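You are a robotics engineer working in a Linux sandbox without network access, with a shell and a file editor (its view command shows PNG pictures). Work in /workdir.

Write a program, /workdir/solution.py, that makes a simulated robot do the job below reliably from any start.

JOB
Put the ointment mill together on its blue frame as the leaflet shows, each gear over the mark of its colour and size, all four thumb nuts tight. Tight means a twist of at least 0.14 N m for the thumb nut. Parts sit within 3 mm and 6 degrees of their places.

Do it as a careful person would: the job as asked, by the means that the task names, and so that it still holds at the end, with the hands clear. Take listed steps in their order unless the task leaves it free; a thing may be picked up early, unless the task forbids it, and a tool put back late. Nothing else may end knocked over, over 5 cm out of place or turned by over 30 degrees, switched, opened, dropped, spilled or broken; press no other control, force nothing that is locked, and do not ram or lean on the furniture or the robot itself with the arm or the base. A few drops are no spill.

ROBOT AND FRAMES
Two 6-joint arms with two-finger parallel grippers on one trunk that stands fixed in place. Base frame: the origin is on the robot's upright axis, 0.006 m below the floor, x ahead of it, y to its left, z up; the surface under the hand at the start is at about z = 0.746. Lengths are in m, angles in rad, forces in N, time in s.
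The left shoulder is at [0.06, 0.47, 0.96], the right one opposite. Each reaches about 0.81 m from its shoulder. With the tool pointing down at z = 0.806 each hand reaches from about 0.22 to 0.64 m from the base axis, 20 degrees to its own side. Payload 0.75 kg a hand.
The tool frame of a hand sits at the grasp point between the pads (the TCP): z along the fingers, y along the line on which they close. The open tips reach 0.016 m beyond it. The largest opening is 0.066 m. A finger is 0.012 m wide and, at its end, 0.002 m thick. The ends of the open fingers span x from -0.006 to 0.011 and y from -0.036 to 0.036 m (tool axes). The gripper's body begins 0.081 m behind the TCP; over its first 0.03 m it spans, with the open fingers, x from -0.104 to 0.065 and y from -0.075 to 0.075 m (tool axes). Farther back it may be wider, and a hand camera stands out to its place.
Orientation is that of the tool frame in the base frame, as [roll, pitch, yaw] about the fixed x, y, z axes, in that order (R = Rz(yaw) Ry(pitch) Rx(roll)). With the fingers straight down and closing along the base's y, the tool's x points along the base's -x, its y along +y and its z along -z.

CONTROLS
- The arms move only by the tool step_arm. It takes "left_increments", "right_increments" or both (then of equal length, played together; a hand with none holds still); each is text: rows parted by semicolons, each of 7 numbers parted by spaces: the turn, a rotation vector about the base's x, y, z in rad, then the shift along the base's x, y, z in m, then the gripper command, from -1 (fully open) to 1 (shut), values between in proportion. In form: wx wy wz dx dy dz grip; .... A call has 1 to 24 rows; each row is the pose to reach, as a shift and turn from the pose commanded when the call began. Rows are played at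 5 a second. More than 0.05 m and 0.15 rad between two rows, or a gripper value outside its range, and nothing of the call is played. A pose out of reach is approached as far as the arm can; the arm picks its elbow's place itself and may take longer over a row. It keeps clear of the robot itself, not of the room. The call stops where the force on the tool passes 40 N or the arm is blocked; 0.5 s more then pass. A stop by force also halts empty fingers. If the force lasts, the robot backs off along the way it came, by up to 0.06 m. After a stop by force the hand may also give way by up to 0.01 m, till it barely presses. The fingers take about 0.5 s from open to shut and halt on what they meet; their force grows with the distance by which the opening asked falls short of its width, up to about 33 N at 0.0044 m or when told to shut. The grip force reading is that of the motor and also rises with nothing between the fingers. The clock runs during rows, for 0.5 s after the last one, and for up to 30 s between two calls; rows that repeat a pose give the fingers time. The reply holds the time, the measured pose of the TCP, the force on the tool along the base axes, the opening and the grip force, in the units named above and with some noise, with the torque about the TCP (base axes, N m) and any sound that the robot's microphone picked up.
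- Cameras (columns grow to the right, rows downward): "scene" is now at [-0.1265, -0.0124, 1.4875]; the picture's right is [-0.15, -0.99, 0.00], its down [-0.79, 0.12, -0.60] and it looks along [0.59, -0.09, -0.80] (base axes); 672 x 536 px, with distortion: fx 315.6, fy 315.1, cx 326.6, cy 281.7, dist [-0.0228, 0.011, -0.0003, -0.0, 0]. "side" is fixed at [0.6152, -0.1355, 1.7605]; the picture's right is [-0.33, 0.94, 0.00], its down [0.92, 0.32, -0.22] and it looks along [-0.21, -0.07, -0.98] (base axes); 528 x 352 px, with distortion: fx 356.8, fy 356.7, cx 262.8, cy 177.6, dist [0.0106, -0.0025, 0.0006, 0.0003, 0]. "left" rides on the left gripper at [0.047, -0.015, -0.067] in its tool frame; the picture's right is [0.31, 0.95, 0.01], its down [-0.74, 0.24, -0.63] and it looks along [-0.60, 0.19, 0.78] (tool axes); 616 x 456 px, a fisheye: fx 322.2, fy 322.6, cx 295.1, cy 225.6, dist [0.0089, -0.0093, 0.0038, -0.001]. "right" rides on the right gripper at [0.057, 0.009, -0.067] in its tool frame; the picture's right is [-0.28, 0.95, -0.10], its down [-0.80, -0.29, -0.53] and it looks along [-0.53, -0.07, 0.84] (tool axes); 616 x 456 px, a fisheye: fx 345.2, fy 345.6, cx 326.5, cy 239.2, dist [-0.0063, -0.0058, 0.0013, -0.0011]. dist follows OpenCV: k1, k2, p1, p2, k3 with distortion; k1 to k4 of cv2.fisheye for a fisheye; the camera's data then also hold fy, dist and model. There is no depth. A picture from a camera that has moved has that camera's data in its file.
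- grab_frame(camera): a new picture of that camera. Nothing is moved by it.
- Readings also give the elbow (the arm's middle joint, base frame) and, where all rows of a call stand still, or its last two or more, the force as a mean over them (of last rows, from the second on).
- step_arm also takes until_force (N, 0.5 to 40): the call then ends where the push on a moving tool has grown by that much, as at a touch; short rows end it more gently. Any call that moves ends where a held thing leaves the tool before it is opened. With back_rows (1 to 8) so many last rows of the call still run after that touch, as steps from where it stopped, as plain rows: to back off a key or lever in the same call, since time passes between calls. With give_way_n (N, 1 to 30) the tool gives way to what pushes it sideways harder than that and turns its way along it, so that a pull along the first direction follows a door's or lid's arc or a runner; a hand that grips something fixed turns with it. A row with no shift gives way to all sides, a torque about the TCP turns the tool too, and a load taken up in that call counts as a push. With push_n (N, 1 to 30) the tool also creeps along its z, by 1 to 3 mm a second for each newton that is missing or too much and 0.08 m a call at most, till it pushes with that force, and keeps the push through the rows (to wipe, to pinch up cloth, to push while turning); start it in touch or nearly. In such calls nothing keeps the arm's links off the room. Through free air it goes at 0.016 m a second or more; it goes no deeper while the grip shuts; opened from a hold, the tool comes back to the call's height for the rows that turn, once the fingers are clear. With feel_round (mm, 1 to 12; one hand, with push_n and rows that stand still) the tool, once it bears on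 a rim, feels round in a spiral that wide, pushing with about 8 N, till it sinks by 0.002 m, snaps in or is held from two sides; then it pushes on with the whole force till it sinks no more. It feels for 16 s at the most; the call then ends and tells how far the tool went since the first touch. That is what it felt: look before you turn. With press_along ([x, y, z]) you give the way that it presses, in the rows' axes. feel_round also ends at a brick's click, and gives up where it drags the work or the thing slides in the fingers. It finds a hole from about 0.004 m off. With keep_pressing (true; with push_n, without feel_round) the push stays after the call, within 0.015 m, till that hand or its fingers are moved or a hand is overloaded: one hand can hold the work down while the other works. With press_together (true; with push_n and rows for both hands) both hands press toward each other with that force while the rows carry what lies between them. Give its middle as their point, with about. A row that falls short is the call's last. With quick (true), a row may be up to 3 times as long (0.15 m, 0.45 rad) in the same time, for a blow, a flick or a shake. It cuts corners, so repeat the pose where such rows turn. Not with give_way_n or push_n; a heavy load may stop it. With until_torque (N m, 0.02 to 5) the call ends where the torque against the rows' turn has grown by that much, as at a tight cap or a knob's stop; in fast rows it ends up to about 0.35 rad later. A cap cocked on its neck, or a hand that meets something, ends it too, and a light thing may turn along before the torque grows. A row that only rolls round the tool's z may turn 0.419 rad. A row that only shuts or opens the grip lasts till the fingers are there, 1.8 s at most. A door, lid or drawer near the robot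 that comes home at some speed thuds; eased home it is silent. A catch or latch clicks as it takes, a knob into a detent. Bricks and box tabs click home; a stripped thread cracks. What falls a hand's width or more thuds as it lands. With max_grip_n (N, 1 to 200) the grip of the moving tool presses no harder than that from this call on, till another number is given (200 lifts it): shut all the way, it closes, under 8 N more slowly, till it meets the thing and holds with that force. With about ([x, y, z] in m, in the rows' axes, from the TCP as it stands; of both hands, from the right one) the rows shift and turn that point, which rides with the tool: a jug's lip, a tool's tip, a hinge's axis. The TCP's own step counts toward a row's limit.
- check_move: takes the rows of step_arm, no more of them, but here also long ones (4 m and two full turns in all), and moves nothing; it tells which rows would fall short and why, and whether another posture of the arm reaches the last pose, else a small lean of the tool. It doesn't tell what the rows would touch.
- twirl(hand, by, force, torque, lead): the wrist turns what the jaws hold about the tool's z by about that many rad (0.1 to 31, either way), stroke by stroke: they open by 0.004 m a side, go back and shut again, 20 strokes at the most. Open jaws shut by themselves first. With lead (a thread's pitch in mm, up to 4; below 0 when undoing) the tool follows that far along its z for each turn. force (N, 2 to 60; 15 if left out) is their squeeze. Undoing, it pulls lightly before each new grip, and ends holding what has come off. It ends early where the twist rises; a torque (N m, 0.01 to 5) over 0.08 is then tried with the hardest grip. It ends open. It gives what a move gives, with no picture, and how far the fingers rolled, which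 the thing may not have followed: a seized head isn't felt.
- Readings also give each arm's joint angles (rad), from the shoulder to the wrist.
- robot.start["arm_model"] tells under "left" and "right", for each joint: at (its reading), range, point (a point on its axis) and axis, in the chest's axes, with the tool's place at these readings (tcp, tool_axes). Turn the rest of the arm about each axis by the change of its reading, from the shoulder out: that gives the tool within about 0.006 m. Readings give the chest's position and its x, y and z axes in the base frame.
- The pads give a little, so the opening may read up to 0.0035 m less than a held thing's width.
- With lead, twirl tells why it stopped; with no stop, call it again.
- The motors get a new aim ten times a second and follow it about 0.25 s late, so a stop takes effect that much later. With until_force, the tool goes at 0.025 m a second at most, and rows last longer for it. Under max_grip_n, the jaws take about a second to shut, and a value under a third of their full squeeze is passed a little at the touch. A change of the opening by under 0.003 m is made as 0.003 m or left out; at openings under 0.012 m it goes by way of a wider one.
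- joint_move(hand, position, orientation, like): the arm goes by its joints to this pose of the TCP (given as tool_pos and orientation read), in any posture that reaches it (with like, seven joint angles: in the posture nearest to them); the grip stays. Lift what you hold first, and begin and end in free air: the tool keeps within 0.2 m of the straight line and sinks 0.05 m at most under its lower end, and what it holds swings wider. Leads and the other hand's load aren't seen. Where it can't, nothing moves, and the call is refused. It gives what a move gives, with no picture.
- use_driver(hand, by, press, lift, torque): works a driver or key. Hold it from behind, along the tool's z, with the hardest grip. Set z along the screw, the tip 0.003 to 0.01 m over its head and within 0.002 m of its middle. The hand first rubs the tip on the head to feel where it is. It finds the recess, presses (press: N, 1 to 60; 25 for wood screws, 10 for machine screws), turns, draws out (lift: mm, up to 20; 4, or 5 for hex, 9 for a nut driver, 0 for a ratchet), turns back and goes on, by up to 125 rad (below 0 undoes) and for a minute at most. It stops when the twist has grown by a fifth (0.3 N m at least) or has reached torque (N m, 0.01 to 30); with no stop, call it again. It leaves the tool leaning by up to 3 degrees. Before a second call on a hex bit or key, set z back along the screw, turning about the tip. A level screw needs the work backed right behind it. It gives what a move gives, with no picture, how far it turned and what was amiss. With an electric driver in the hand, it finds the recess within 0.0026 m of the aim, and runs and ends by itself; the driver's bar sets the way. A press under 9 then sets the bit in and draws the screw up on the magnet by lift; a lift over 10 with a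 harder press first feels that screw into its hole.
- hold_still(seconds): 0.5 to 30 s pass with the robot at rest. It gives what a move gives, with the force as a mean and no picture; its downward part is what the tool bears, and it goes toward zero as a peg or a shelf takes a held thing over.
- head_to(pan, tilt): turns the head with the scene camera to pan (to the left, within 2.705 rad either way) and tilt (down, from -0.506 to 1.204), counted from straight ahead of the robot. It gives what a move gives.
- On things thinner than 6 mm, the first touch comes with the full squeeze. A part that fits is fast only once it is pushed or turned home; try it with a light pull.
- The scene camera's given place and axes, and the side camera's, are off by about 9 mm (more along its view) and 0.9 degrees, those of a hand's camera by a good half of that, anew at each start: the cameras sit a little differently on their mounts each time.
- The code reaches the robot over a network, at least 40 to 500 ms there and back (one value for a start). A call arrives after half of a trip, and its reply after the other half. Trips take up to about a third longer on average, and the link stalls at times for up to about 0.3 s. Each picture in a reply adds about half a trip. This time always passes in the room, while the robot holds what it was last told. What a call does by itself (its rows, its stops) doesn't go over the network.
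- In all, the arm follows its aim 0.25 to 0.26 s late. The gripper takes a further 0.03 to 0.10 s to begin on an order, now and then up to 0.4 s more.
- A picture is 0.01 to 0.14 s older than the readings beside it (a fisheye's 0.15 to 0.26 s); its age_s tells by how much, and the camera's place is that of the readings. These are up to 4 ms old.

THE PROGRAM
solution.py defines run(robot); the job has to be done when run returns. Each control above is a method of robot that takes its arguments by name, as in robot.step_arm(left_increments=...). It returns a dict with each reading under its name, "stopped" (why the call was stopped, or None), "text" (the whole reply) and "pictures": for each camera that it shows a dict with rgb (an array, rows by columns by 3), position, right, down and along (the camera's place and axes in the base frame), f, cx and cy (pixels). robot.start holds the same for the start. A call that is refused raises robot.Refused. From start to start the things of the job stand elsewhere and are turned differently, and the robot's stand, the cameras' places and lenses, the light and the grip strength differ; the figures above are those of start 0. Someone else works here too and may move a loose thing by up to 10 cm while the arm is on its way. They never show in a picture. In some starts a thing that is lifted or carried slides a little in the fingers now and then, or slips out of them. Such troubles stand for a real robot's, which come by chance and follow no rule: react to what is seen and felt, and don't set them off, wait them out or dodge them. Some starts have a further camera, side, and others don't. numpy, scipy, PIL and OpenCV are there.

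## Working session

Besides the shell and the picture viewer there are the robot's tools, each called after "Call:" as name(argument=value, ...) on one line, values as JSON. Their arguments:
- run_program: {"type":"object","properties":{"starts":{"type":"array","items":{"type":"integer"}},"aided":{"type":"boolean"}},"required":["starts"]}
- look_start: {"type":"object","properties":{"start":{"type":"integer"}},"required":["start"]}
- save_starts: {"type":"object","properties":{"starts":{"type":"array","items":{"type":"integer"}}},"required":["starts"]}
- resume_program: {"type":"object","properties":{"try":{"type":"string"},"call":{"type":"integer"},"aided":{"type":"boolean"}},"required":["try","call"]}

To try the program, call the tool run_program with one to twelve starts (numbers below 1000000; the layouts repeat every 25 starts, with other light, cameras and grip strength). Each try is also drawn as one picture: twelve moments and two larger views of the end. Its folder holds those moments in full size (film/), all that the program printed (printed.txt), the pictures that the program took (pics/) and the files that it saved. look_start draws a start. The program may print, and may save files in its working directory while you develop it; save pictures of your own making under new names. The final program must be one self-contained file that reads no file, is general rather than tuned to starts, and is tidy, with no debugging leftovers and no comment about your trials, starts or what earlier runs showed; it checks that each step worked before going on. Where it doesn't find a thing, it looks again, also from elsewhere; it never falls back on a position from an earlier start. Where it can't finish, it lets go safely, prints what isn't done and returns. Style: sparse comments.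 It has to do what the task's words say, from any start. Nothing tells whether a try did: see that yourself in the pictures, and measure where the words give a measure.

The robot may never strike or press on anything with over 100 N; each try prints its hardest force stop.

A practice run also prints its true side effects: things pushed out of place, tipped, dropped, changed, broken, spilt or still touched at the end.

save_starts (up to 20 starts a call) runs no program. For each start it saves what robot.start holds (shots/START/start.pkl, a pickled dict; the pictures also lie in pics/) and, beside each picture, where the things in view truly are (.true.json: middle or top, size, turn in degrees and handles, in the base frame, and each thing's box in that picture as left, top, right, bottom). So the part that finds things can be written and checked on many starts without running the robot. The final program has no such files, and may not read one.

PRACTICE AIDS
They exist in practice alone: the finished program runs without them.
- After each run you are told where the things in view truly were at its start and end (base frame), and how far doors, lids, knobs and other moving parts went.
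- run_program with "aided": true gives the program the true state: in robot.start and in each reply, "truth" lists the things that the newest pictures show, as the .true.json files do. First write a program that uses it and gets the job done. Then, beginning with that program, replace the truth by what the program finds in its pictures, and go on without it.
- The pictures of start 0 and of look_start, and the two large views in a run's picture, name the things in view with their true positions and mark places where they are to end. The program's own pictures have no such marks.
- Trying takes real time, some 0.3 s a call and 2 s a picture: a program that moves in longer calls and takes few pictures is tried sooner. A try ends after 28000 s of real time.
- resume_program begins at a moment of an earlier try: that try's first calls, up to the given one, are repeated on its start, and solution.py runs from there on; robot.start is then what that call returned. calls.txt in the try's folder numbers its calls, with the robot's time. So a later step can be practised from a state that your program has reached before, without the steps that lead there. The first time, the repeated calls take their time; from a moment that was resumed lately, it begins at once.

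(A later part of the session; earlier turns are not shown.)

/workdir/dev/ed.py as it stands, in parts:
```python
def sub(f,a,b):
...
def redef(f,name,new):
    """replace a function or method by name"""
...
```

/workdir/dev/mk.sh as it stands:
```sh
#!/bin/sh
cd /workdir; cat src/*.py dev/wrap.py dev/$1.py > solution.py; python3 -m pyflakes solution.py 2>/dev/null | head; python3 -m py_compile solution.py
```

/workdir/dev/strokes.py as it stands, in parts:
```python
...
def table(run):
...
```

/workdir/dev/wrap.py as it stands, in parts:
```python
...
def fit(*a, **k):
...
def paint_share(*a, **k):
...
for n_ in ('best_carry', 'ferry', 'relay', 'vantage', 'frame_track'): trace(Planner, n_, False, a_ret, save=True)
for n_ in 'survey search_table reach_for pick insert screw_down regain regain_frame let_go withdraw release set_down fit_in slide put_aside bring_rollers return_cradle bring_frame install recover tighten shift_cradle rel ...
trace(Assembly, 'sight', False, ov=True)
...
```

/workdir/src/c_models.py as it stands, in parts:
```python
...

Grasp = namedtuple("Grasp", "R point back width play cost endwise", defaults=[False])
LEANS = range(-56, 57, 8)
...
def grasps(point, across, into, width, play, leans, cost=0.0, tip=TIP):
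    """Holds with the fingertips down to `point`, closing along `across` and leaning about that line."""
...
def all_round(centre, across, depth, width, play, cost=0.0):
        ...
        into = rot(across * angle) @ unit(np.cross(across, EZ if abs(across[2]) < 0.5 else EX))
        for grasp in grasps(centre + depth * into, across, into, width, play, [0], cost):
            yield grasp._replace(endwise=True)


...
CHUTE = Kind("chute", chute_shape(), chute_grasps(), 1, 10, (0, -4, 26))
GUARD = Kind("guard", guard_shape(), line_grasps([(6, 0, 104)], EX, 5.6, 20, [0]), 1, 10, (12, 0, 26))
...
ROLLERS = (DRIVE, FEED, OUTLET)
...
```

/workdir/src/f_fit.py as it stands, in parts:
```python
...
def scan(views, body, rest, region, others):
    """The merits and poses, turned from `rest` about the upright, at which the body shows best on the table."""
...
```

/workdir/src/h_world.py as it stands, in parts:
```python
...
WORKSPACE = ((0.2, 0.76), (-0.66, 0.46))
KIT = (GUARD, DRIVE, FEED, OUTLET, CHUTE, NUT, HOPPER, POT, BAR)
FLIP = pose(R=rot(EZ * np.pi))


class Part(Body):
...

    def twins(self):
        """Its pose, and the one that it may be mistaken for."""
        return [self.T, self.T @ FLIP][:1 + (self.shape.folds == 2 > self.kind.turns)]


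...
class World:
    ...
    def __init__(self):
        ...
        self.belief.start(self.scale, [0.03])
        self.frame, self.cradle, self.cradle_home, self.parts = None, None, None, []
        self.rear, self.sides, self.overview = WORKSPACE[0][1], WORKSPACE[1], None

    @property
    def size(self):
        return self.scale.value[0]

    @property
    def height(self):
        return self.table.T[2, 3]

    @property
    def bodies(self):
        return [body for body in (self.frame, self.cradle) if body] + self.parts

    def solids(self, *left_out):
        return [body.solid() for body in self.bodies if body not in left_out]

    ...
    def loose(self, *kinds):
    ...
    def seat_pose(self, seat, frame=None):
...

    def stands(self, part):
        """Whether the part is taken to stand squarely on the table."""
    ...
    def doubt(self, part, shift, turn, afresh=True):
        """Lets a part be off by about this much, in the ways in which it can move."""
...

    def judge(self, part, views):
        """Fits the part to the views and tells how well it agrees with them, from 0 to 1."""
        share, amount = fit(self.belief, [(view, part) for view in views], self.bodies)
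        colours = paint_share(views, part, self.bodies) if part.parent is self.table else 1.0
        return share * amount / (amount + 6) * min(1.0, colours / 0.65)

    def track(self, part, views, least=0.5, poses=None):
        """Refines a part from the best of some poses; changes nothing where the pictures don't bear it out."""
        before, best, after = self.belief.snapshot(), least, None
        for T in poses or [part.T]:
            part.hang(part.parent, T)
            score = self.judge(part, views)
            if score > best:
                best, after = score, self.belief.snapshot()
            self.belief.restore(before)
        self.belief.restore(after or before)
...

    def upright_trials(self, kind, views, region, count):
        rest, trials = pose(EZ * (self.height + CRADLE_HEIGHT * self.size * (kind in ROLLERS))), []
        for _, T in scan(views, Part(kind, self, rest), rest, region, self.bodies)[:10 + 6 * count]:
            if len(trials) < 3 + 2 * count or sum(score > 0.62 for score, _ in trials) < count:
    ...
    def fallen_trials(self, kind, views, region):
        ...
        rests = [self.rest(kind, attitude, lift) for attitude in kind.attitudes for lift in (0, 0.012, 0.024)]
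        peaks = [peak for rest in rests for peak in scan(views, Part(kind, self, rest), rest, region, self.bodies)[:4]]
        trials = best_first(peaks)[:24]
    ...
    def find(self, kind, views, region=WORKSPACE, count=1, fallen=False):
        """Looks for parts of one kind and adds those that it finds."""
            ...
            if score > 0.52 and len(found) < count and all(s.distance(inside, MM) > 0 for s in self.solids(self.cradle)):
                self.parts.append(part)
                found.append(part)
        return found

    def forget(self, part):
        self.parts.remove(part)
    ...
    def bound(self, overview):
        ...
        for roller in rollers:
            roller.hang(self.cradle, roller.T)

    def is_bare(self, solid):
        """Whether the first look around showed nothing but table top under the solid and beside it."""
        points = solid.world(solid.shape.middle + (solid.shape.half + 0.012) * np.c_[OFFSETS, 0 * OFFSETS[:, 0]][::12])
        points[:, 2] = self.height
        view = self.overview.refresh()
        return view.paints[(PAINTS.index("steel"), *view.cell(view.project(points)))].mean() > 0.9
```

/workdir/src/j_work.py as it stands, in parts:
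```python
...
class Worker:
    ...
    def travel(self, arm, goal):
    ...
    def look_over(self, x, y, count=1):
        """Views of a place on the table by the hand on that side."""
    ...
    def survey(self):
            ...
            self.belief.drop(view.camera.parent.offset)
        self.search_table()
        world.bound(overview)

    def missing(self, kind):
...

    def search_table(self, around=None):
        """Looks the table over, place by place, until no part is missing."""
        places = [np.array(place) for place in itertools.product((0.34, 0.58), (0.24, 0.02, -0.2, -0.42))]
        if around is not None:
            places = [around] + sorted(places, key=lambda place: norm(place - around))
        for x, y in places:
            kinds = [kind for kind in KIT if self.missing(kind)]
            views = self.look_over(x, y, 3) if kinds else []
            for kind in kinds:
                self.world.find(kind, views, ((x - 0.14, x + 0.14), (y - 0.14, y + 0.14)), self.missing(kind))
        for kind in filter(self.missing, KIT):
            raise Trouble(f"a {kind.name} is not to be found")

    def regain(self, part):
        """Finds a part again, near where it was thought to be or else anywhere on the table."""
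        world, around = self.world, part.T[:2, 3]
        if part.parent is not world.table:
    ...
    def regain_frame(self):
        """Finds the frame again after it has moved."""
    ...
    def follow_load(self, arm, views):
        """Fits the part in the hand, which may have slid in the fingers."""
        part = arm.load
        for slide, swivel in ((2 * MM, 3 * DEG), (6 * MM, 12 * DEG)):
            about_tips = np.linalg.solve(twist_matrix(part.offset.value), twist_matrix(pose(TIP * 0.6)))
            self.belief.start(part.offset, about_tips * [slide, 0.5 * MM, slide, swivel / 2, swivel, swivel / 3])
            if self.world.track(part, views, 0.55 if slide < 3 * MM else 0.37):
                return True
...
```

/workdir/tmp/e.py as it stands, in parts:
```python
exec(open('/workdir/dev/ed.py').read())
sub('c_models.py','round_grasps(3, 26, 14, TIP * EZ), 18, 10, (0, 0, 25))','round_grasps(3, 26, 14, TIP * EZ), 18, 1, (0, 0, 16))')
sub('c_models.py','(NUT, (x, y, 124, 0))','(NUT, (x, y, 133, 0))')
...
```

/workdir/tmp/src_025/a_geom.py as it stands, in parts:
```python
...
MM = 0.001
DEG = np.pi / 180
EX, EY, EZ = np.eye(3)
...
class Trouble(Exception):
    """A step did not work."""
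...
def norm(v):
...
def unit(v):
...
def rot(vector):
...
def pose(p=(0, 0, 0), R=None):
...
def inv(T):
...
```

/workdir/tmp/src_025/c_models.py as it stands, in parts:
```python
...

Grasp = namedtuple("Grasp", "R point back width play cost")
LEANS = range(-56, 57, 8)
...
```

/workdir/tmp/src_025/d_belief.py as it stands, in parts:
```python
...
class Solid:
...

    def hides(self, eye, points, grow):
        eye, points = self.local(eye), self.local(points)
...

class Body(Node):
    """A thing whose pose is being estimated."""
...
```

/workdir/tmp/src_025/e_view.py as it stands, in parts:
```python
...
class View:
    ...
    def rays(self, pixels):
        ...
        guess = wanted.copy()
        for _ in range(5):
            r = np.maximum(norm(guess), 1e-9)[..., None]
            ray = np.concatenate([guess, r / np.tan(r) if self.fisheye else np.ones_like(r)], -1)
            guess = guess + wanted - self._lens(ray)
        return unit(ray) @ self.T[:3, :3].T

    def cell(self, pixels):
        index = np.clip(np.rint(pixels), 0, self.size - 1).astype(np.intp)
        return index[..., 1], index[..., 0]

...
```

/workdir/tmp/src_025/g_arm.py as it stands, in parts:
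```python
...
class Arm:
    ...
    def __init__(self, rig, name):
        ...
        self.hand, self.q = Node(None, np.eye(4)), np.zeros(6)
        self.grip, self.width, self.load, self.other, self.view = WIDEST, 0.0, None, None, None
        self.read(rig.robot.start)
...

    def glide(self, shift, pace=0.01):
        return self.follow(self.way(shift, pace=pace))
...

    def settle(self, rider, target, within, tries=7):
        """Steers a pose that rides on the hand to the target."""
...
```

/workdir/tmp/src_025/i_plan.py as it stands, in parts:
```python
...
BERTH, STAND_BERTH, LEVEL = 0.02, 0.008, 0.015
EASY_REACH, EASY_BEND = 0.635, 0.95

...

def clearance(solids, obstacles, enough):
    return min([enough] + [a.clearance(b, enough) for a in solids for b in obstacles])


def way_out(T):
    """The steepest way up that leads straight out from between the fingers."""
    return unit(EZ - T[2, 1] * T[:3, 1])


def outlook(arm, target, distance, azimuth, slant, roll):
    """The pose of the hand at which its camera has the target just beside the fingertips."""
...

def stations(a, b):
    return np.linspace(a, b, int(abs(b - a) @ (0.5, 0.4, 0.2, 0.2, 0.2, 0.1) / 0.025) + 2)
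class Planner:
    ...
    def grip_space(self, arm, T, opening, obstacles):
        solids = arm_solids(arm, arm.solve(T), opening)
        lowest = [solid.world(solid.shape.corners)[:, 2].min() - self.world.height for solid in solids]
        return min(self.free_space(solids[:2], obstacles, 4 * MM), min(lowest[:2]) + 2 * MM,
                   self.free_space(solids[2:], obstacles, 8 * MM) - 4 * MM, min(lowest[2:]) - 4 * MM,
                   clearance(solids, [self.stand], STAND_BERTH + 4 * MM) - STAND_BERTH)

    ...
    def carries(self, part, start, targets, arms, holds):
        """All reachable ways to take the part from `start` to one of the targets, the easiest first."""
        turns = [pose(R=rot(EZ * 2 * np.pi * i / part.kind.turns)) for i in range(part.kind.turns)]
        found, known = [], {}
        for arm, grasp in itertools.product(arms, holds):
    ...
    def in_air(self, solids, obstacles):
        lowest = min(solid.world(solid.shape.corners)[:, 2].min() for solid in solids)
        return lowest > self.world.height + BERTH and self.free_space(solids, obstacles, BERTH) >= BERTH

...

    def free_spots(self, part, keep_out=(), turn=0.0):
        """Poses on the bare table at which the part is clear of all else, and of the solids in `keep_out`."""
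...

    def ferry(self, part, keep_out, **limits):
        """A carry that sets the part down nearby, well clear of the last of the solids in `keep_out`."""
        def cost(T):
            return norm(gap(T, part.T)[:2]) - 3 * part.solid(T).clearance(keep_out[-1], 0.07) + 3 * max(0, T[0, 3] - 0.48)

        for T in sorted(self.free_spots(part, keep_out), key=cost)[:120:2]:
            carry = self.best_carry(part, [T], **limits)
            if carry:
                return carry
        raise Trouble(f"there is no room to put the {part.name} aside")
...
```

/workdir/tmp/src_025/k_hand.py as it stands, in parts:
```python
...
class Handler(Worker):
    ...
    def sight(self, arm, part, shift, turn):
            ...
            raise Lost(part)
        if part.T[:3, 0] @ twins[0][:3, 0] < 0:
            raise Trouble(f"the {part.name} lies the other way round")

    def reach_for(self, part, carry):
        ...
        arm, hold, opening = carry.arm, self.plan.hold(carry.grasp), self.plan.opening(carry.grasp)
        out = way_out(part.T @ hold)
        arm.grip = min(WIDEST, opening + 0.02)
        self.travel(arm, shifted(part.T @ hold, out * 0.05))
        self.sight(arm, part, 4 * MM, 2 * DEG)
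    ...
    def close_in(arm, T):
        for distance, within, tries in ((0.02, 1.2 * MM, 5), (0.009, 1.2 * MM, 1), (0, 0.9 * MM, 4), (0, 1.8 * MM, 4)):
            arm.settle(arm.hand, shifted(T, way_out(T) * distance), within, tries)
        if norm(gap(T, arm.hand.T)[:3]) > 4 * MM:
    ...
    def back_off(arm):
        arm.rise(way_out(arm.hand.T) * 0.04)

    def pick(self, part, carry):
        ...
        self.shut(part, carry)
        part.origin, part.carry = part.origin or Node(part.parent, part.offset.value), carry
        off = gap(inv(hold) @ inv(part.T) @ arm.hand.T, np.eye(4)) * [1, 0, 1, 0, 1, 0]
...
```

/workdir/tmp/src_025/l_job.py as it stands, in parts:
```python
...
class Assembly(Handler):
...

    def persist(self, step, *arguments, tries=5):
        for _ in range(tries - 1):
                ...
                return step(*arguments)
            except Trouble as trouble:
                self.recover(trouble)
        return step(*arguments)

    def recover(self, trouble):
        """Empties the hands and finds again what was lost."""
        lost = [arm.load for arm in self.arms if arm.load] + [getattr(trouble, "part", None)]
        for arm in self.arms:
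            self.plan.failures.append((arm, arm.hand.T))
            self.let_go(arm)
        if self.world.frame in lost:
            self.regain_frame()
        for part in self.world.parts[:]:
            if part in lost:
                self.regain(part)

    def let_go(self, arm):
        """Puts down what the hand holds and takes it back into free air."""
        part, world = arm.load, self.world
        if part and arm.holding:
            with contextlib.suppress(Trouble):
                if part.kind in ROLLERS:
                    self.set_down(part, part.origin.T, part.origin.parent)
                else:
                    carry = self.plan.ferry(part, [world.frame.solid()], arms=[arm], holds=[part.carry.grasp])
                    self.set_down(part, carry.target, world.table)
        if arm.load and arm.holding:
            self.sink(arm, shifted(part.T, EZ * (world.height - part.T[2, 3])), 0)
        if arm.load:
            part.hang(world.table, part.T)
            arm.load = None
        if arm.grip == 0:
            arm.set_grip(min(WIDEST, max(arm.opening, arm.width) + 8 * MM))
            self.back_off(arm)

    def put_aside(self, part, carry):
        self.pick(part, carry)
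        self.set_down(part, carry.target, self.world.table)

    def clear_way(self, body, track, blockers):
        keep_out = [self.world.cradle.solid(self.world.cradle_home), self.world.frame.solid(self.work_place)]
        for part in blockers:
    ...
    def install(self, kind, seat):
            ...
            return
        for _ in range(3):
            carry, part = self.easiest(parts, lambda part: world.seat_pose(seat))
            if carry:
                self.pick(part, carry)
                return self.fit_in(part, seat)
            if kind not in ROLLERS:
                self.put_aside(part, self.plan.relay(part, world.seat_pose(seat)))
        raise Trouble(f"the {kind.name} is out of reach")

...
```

View /workdir/tmp/m.png

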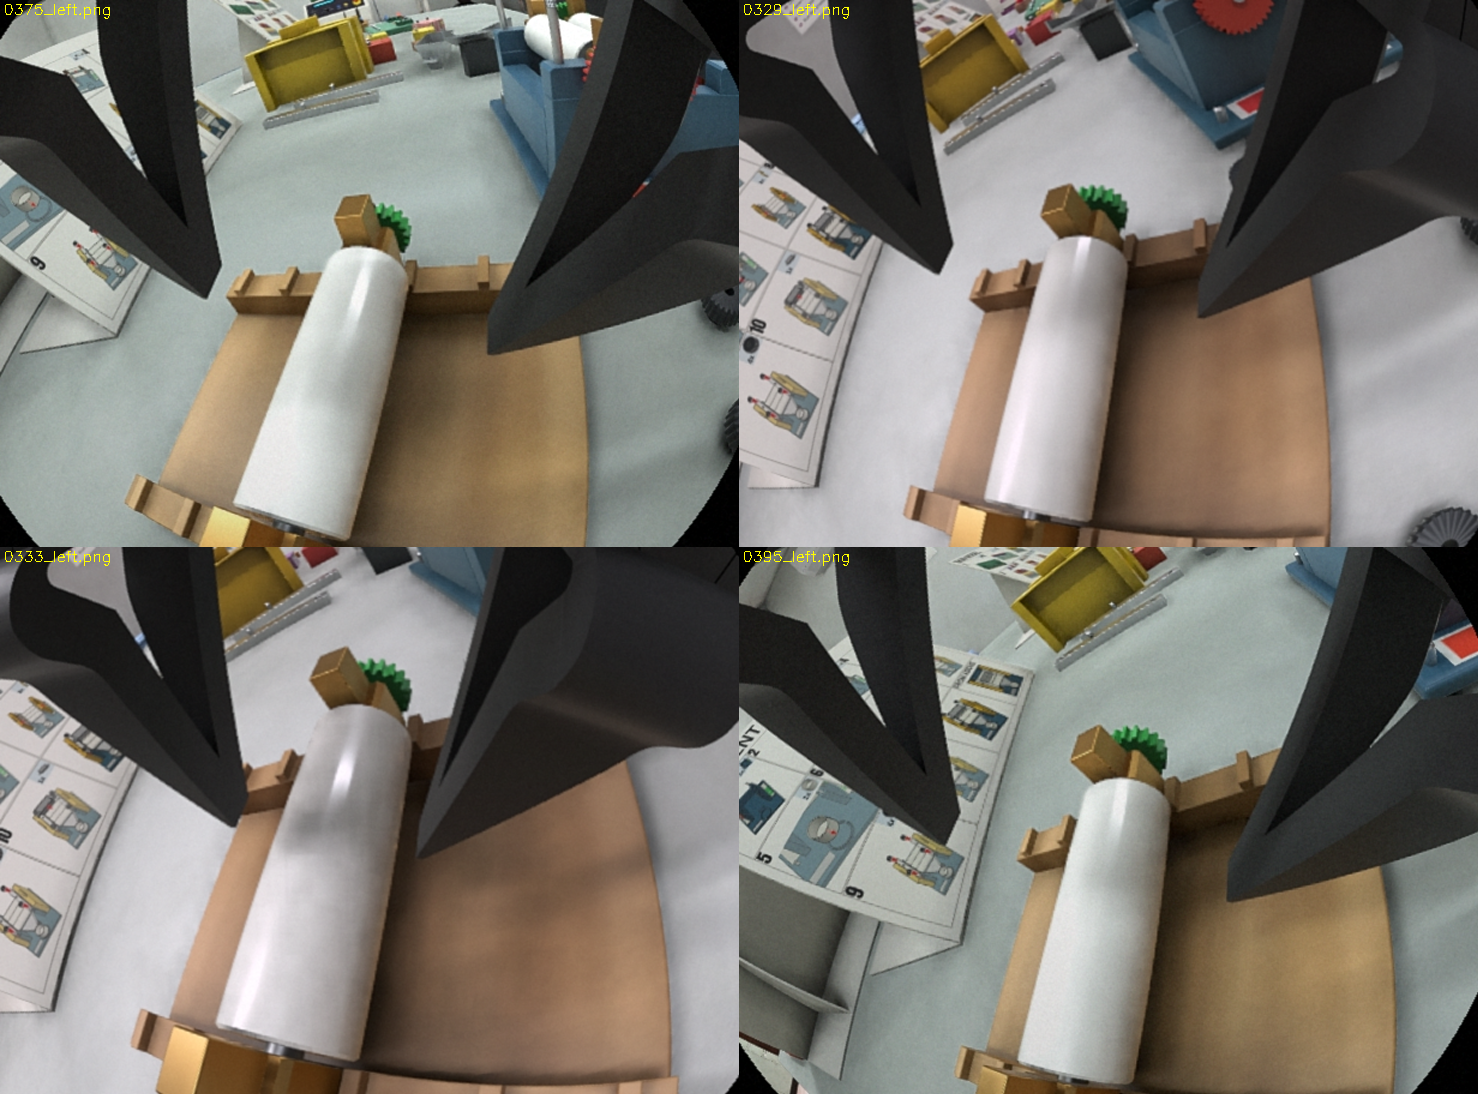

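```bash
cd /workdir; cat dev/ed.py; cp -r src tmp/src_025b; cat > /tmp/e1.py <<'E'
exec(open('/workdir/dev/ed.py').read())
# models
sub('c_models','''Grasp = namedtuple("Grasp", "R point back width play cost endwise", defaults=[False])''','''Grasp = namedtuple("Grasp", "R point back width play cost")''')
sub('c_models','''        for grasp in grasps(centre + depth * into, across, into, width, play, [0], cost):
            yield grasp._replace(endwise=True)
''','''        yield from grasps(centre + depth * into, across, into, width, play, [0], cost)
''')
# world
sub('h_world','''    def twins(self):
        """Its pose, and the one that it may be mistaken for."""
''','''    @property
    def toppled(self):
        return tilt_of(self.T) > 14 * DEG

    @property
    def holds(self):
        return self.kind.grasps + self.kind.rescues if self.toppled else self.kind.grasps

    def twins(self):
        """Its pose, and those that it may be mistaken for."""
        if self.kind in ROLLERS and self.toppled:
            return [self.T @ pose(R=rot(EX * roll * DEG)) for roll in range(0, 360, 30)]
''')
sub('h_world','''self.frame, self.cradle, self.cradle_home, self.parts = None, None, None, []
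        self.rear, self.sides, self.overview = WORKSPACE[0][1], WORKSPACE[1], None''','''self.frame, self.cradle, self.cradle_home, self.slots, self.parts = None, None, None, [], []
        self.rear, self.sides, self.overview, self.first_seen = WORKSPACE[0][1], WORKSPACE[1], None, []''')
redef('h_world','judge','''    def judge(self, part, views):
        """Fits the part to the views and tells how well it agrees with them, from 0 to about 1."""
        share, amount = fit(self.belief, [(view, part) for view in views], self.bodies)
        score = share * amount / (amount + 6)
        if part.parent is not self.table:
            return score
        # The chute's tray has nearly the colour of the table.
        score *= min(1.0, paint_share(views, part, self.bodies) / 0.65) * (1.15 if part.kind is CHUTE else 1)
        return score - (0 if self.stands(part) else np.clip(25 * (abs(self.hover(part)) - 1.5 * MM), 0, 0.12))

    def hover(self, part):
        """How far the part would float clear of everything, or, below zero, sink into something."""
        solid = part.solid()
        return min(solid.bottom - self.height, clearance([solid], self.solids(part), 0.01))
''')
sub('h_world','''scan(views, Part(kind, self, rest), rest, region, self.bodies)[:10 + 6 * count]''','''self.peaks(kind, rest, views, region)[:10 + 6 * count]''')
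sub('h_world','''scan(views, Part(kind, self, rest), rest, region, self.bodies)[:4]]''','''self.peaks(kind, rest, views, region)[:4]]''')
sub('h_world','''    def upright_trials(''','''    def peaks(self, kind, rest, views, region):
        return scan(views, Part(kind, self, rest), rest, region, [self.frame] + self.parts)

    def upright_trials(''')
sub('h_world','''                self.parts.append(part)
                found.append(part)
''','''                self.parts.append(part)
                found.append(part)
                if any(norm(gap(T, slot.T)[:3]) < 5 * MM for slot in self.slots) and not part.toppled:
                    part.hang(self.cradle, T)
''')
sub('h_world','''            roller.hang(self.cradle, roller.T)
''','''            roller.hang(self.cradle, roller.T)
            self.slots.append(Node(self.cradle, roller.offset.value))
        self.first_seen = self.solids(*self.loose(GUARD))
''')
redef('h_world','is_bare','''    def is_bare(self, solid):
        """Whether the first look around showed nothing but the kit and the table top under the solid and beside it."""
        outline = solid.world(solid.shape.middle + (solid.shape.half + 0.012) * LATTICE)
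        points, view = np.c_[outline[:, :2], np.full(len(outline), self.height)], self.overview.refresh()
        others = points[~view.paints[(PAINTS.index("steel"), *view.cell(view.project(points)))]]
        for known in self.first_seen:
            others = others[~known.hides(view.eye, others, 4 * MM)] if len(others) else others
        return len(others) < 0.07 * len(points)
''')
sub('h_world','''FLIP = pose(R=rot(EZ * np.pi))
''','''FLIP = pose(R=rot(EZ * np.pi))
LATTICE = np.array(list(itertools.product(np.linspace(-1, 1, 5), repeat=3)))
''')
sub('d_belief','''    def hides(self, eye''','''    @property
    def bottom(self):
        return self.world(self.shape.corners)[:, 2].min()

    def hides(self, eye''')
sub('d_belief','''class Body(Node):''','''def clearance(solids, obstacles, enough):
    return min([enough] + [a.clearance(b, enough) for a in solids for b in obstacles])


class Body(Node):''')
sub('i_plan','''def clearance(solids, obstacles, enough):
    return min([enough] + [a.clearance(b, enough) for a in solids for b in obstacles])


def way_out(T):
    """The steepest way up that leads straight out from between the fingers."""
    return unit(EZ - T[2, 1] * T[:3, 1])


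''','')
sub('i_plan','''        lowest = [solid.world(solid.shape.corners)[:, 2].min() - self.world.height for solid in solids]
        return min(self.free_space(solids[:2], obstacles, 4 * MM), min(lowest[:2]) + 2 * MM,
                   self.free_space(solids[2:], obstacles, 8 * MM) - 4 * MM, min(lowest[2:]) - 4 * MM,
                   clearance(''','''        above = min(solid.bottom + slack * MM for solid, slack in zip(solids, (2, 2, -4, -4))) - self.world.height
        if above < 0:
            return above
        return min(above, self.free_space(solids[:2], obstacles, 4 * MM),
                   self.free_space(solids[2:], obstacles, 8 * MM) - 4 * MM,
                   clearance(''')
sub('i_plan','''        turns = [pose(R=rot(EZ * 2 * np.pi * i / part.kind.turns)) for i in range(part.kind.turns)]
        found, known = [], {}''','''        turns, found, known = part.kind.symmetries, [], {}''')
sub('i_plan','''        lowest = min(solid.world(solid.shape.corners)[:, 2].min() for solid in solids)
''','''        lowest = min(solid.bottom for solid in solids)
''')
redef('i_plan','free_spots','''    def free_spots(self, part, attitude, yaws, keep_out=()):
        """Poses on the bare table, or for a roller in the cradle, that are clear of all else and of `keep_out`."""
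        world = self.world
        if part.kind in ROLLERS:
            solids = [part.solid(T @ pose(R=attitude)) for slot in world.slots for T in (slot.T, slot.T @ FLIP)]
            return [s.T for s in solids if clearance([s], world.solids(part, world.cradle), 2 * MM) >= 2 * MM]
        obstacles, rest = world.solids(part) + list(keep_out), world.rest(part.kind, attitude)
        places = itertools.product(np.arange(0.22, 0.56, 0.02), np.arange(*world.sides, 0.02))
        solids = [part.solid(flat_pose(x, y, 0, yaw) @ rest) for (x, y), yaw in zip(places, itertools.cycle(yaws))]
        return [s.T for s in solids if self.free_space([s], obstacles, 0.028) >= 0.028 and world.is_bare(s)]
''')
redef('i_plan','ferry','''    def ferry(self, part, keep_out, **limits):
        """A carry that sets the part down nearby, well clear of the last of the solids in `keep_out`."""
        def cost(T):
            near = norm(gap(T, part.T) * (1, 1, 0, 0, 0, 0.05))
            return near - 3 * part.solid(T).clearance(keep_out[-1], 0.07) + 3 * max(0, T[0, 3] - 0.48)

        spots = sorted(self.free_spots(part, np.eye(3), [yaw_of(part.T)], keep_out), key=cost)
        return next(filter(None, (self.best_carry(part, [T], **limits) for T in thinned(spots[:120], 60))), None)
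''')
redef('i_plan','relay','''    def relay(self, part, target, limit=np.inf):
        """A carry that sets the part down, as upright as can be, where it can be taken anew on its way to the target."""
        takes = [grasp for grasp in part.holds if self.best_carry(part, [part.T], holds=[grasp])]
        less_tilted, options = [], []
        for attitude in part.kind.attitudes:
            if options or not takes or tilt_of(attitude) > tilt_of(part.T) + 20 * DEG:
                break
            spots = self.free_spots(part, attitude, np.arange(21) * 8 / 21 * 2 * np.pi)
            for T in thinned(spots, 70):
                first = self.best_carry(part, [T], holds=takes)
                with part.supposed(T):
                    second = first and self.best_carry(part, less_tilted or [target], holds=part.holds)
                if second and max(first.cost, second.cost) < limit:
                    options.append(first._replace(cost=first.cost + second.cost))
            less_tilted += thinned(spots, 12)
        return min(options, key=lambda carry: carry.cost, default=None)
''')
sub('i_plan','''def stations(a, b):''','''def thinned(items, count):
    return items[::(len(items) - 1) // count + 1] if items else []


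def stations(a, b):''')
# arm
sub('g_arm','''self.grip, self.width, self.load, self.other, self.view = WIDEST, 0.0, None, None, None''','''self.grip, self.width, self.load, self.endwise = WIDEST, 0.0, None, False
        self.other, self.view = None, None''')
sub('g_arm','''    def glide(self''','''    def way_out(self, T):
        """The steepest way up from around a standing part; from a toppled one, the way along the fingers."""
        return -T[:3, 2] if self.endwise else unit(EZ - T[2, 1] * T[:3, 1])

    def glide(self''')
# hand
sub('k_hand','''        if part.T[:3, 0] @ twins[0][:3, 0] < 0:
            raise Trouble(f"the {part.name} lies the other way round")''','''        if len(twins) > 1 and norm(gap(part.T, twins[0])[3:]) > 20 * DEG:
            raise Trouble(f"the {part.name} lies another way round")''')
sub('k_hand','''        out = way_out(part.T @ hold)
        arm.grip = min(WIDEST, opening + 0.02)
''','''        arm.grip, arm.endwise = min(WIDEST, opening + 0.02), part.toppled
        out = arm.way_out(part.T @ hold)
''')
sub('k_hand','shifted(T, way_out(T) * distance)','shifted(T, arm.way_out(T) * distance)')
sub('k_hand','arm.rise(way_out(arm.hand.T) * 0.04)','arm.rise(arm.way_out(arm.hand.T) * (0.05 if arm.endwise else 0.04))')
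sub('k_hand','part.origin or Node(part.parent, part.offset.value), carry','part.T, carry')
redef('k_hand','set_down','''    def set_down(self, part, target):
        """Puts the held part on the table, or a roller back into the cradle."""
        arm = part.carry.arm
        self.travel(arm, shifted(target, EZ * 0.02) @ inv(part.offset.value))
        self.follow_load(arm, [self.rig.look(arm)])
        arm.settle(part, shifted(target, EZ * 0.012), 1.5 * MM, 4)
        self.sink(arm, target, -MM)
        rest = nudged(target, gap(part.T, target) * (1, 1, 0, 0, 0, 1))
        self.release(part, self.world.bearer(rest), rest)
        self.sight(arm, part, 3 * MM, 2 * DEG)
''')
sub('h_world','''                if any(norm(gap(T, slot.T)[:3]) < 5 * MM for slot in self.slots) and not part.toppled:
                    part.hang(self.cradle, T)
''','''                part.hang(self.bearer(T), T)
''')
sub('h_world','''    def stands(self''','''    def bearer(self, T):
        """What a loose part at this pose moves with."""
        slotted = tilt_of(T) < 10 * DEG and any(norm(gap(T, slot.T)[:3]) < 6 * MM for slot in self.slots)
        return self.cradle if slotted else self.table

    def stands(self''')
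# work
sub('j_work','''for slide, swivel in ((2 * MM, 3 * DEG), (6 * MM, 12 * DEG)):''','''for slide, swivel, least in ((2 * MM, 3 * DEG, 0.55), (6 * MM, 12 * DEG, 0.37), (6 * MM, 25 * DEG, 0.42)):''')
sub('j_work','''views, 0.55 if slide < 3 * MM else 0.37):''','''views, least):''')
redef('j_work','search_table','''    def search_table(self, around=None):
        """Looks the table over, place by place, until no part is missing."""
        places = [np.array(place) for place in itertools.product((0.34, 0.58), (0.24, 0.02, -0.2, -0.42))]
        if around is None:
            rounds = [(place, 3, fallen) for fallen in (False, True) for place in places]
        else:
            places.sort(key=lambda place: norm(place - around))
            rounds = [(around, 3, True), (around, 6, True)] + [(place, 3, True) for place in places]
        for (x, y), count, fallen in rounds:
            kinds, region = list(filter(self.missing, KIT)), ((x - 0.14, x + 0.14), (y - 0.14, y + 0.14))
            views = self.look_over(x, y, count) if kinds else []
            for kind in kinds:
                self.world.find(kind, views, region, self.missing(kind), fallen)
        for kind in filter(self.missing, KIT):
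            raise Trouble(f"a {kind.name} is not to be found")
''')
# job
redef('l_job','recover','''    def recover(self, trouble):
        """Empties the hands and finds again what was lost."""
        lost = [getattr(trouble, "part", None)]
        for arm in self.arms:
            self.plan.failures.append((arm, arm.hand.T))
            lost.append(self.let_go(arm))
        if self.world.frame in lost:
            self.regain_frame()
        for part in self.world.parts[:]:
            if part in lost:
                self.regain(part)
''')
redef('l_job','let_go','''    def let_go(self, arm):
        """Puts down what the hand holds and takes the hand into free air; gives that part if its place is in doubt."""
        part, world = arm.load, self.world
        if part and arm.holding:
            with part.supposed(part.origin):
                carry = self.plan.ferry(part, [world.frame.solid()], arms=[arm], holds=[part.carry.grasp])
            with contextlib.suppress(Trouble):
                return self.set_down(part, carry.target if carry else part.origin)
        if arm.load and arm.holding:
            self.sink(arm, shifted(part.T, EZ * (world.height - part.solid().bottom)), 0)
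        if arm.load:
            part.hang(world.table, part.T)
            arm.load = None
        if arm.grip == 0:
            arm.set_grip(min(WIDEST, max(arm.opening, arm.width) + 8 * MM))
        if part or not self.plan.in_air(self.plan.swept(arm, arm.q), world.solids()):
            self.back_off(arm)
        return part
''')
redef('l_job','put_aside','''    def put_aside(self, part, carry):
        if not carry:
            raise Trouble(f"there is no way to move the {part.name}")
        self.pick(part, carry)
        self.set_down(part, carry.target)
''')
sub('l_job','''            raise Trouble(f"a {kind.name} is not to be found")
        if kind in ROLLERS and''','''            self.search_table()
        if kind in ROLLERS and''')
sub('l_job','''        for _ in range(3):
            carry, part = self.easiest(parts, lambda part: world.seat_pose(seat))
            if carry:
                self.pick(part, carry)
                return self.fit_in(part, seat)
            if kind not in ROLLERS:
                self.put_aside(part, self.plan.relay(part, world.seat_pose(seat)))
''','''        for _ in range(5):
            carry, part = self.easiest(parts, lambda part: world.seat_pose(seat))
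            cost = carry.cost if carry else np.inf
            relay = cost > HARD and self.plan.relay(part, world.seat_pose(seat), cost - 2)
            if carry and not relay:
                self.pick(part, carry)
                return self.fit_in(part, seat)
            self.put_aside(part, relay)
''')
sub('i_plan','EASY_REACH, EASY_BEND = 0.635, 0.95','EASY_REACH, EASY_BEND, HARD = 0.635, 0.95, 6.0')
sub('l_job','tries=5):','tries=7):')
sub('l_job','''    except Trouble as trouble:
        print(''','''    except Exception as trouble:
        print(''')
E
python3 /tmp/e1.py; dev/mk.sh s1; sed -n 120,170p dev/wrap.py; grep -h " pick " runs/02[34]_start*/log.txt | sed -E 's/^ *[0-9]+ +[0-9]+ +pick //; s/<(left|right) c([0-9.]+).*/\2/' | awk '{c=$NF; $NF=""; a[$0]=a[$0]" "c} END{for(k in a) print k, a[k]}'
```

```text
def sub(f,a,b):
    f='/workdir/src/'+f if '/' not in f else f
    s=open(f).read(); assert s.count(a)==1,(f,a,s.count(a)); open(f,'w').write(s.replace(a,b))
def redef(f,name,new):
    """replace a function or method by name"""
    import ast
    f='/workdir/src/'+f if '/' not in f else f; s=open(f).read(); N=[n for n in ast.walk(ast.parse(s)) if isinstance(n,ast.FunctionDef) and n.name==name]; assert len(N)==1,(f,name,len(N))
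    n=N[0]; L=s.split('\n'); a=min([n.lineno]+[d.lineno for d in n.decorator_list])-1
    L[a:n.end_lineno+(not new)]=new.strip('\n').split('\n') if new else []; open(f,'w').write('\n'.join(L))
    r = _ps(*a, **k); D.shares.append('p%.2f' % r); return r
_mf = Handler.misfit
def _misfit(part, target):
    r = _mf(part, target); L('misfit', part.name, float(r), mmdeg(gap(inv(target) @ part.T, np.eye(4)))); return r
Handler.misfit = staticmethod(_misfit)
trace(Arm, 'settle', False, a_settle); trace(Arm, 'set_grip', False, a_grip); trace(World, 'track', False, a_track, save=True); trace(World, 'find', False, a_find, save=True)
trace(Worker, 'follow_mill', False, a_mill, save=True); trace(Worker, 'travel', False, a_travel)
trace(Worker, 'calibrate', save=True); trace(Worker, 'follow_load', False, ov=True)
for n_ in ('best_carry', 'ferry', 'relay', 'vantage', 'frame_track'): trace(Planner, n_, False, a_ret, save=True)
for n_ in 'survey search_table reach_for pick insert screw_down regain regain_frame let_go withdraw release set_down fit_in slide put_aside bring_rollers return_cradle bring_frame install recover tighten shift_cradle relocate inspect'.split(): trace(Assembly, n_, ov=True)
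trace(Assembly, 'sight', False, ov=True)
def checkpoint(job, tag):
    job.rig.call('hold_still', seconds=0.5); dump(job, 'ck_%04d_%s.pkl' % (D.n, tag)); L('CHECKPOINT', tag)
_run = _G.get('run')
_ai, _ap = Assembly.__init__, Assembly.persist
def _ainit(s, robot): D.job = s; _ai(s, robot)
def _persist(s, step, *a, **k):
    n = D.n; r = _ap(s, step, *a, **k)
    if D.live and D.n > n: dump(s, 'ck_%04d_%s.pkl' % (D.n, step.__name__ + (str(STEPS.index(a)) if a else '')))
    return r
Assembly.__init__, Assembly.persist = _ainit, _persist
def run(robot):
    for d in ('raw', 'ov', 'st'): os.makedirs(d, exist_ok=True)
    D.out, D.calls, D.live = open('log.txt', 'w'), open('moves.txt', 'w'), True; D.truth = robot.start.get('truth', [])
    D.start = int(re.findall(r'start(\d+)', os.getcwd())[-1]); t0 = time.time()
    try: scenario(Proxy(robot))
    except Exception: s = traceback.format_exc(); L(s); print(s[-90:])
    try: flush(); dump(D.job, 'end.pkl')
    except Exception: pass
    print('calls', D.n, 'wall', round(time.time() - t0), 'cpu', round(time.process_time()), 'MB', __import__('resource').getrusage(0).ru_maxrss // 1024)
def resume(robot, pat):
    import glob
    f = sorted(glob.glob('/workdir/runs/' + pat))[0]; D.job = job = undump(f, robot); D.n = int(re.findall(r'ck_(\d+)', f)[0]); return job
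524 706 TROUBLE pick the chute is not where it   was
drive roller   0.6 1.0 0.5 0.4 2.9 0.4 0.3 0.8 0.7 0.3 0.2 0.5 0.5 0.3 1.2
chute   0.4 0.4 0.4 0.4 0.5 0.5 0.5 0.4 0.4 0.4 0.4 0.4 0.4 0.4 0.4 0.4 0.4 0.4 0.4 0.3 0.4 0.3 0.3
thumb nut   0.0 0.0 0.0 2.3 0.3 0.7 0.3 0.1 0.6 0.2 0.7 0.0 1.7 0.3 0.7 0.3 0.0 0.0 0.6 0.0 0.0 0.3 0.0 0.0 0.0 0.7 0.0 0.3 0.0 0.6 0.0 0.1 0.1 0.3 0.1 0.1 0.6 0.9 0.3 0.0 0.0 0.7 0.2 0.7 0.0 0.0 0.6 0.0 0.0 0.8 0.0 0.3 0.3 0.6 0.0 0.1 0.0 0.0
clamp bar   1.4 1.4 1.1 1.4 1.5 3.8 1.2 1.9 1.5 1.1 1.9 1.5 1.8 1.4 1.0 1.4 1.3 1.4 1.9 1.4 1.5 1.3 1.5 0.9
pot   0.0 0.3 0.3 0.0 0.2 1.0 0.6 0.0 0.1 0.0 0.1 0.0 0.1 0.3 1.0 0.0 0.4 0.0 0.0 0.1 0.1 0.0 0.1 0.0 0.0 0.2 0.2 0.2 0.2 0.2 0.2 0.2 0.2 0.2 0.0 0.1 0.0 0.1
guard   0.0 0.0 0.1 0.0 0.0 0.0 0.1 0.0 0.8 0.0 0.6 0.1 0.9 0.1 0.0 0.0 0.1 0.1 0.4 0.0 0.9 0.1 1.3 0.0 2.8
feed roller   4.6 5.4 5.8 4.9 3.8 3.6 3.3 6.4 5.3 3.8 3.4 4.1 3.4 3.5 3.2
outlet roller   1.5 1.6 2.2 1.7 1.7 1.6 1.4 2.1 1.8 1.5 1.6 1.8 1.4 1.4 1.9
hopper   0.0 0.1 0.0 0.0 0.0 0.1 0.1 0.0 0.0 0.1 0.0Traceback (most recent call last):
  File "/tmp/e1.py", line 3, in <module>
    sub('c_models','''Grasp = namedtuple("Grasp", "R point back width play cost endwise", defaults=[False])''','''Grasp = namedtuple("Grasp", "R point back width play cost")''')
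    ~~~^^^^^^^^^^^^^^^^^^^^^^^^^^^^^^^^^^^^^^^^^^^^^^^^^^^^^^^^^^^^^^^^^^^^^^^^^^^^^^^^^^^^^^^^^^^^^^^^^^^^^^^^^^^^^^^^^^^^^^^^^^^^^^^^^^^^^^^^^^^^^^^^^^^^^^^^^^^^^^^^^^^^^^^^^^
  File "<string>", line 3, in sub
FileNotFoundError: [Errno 2] No such file or directory: '/workdir/src/c_models'
```

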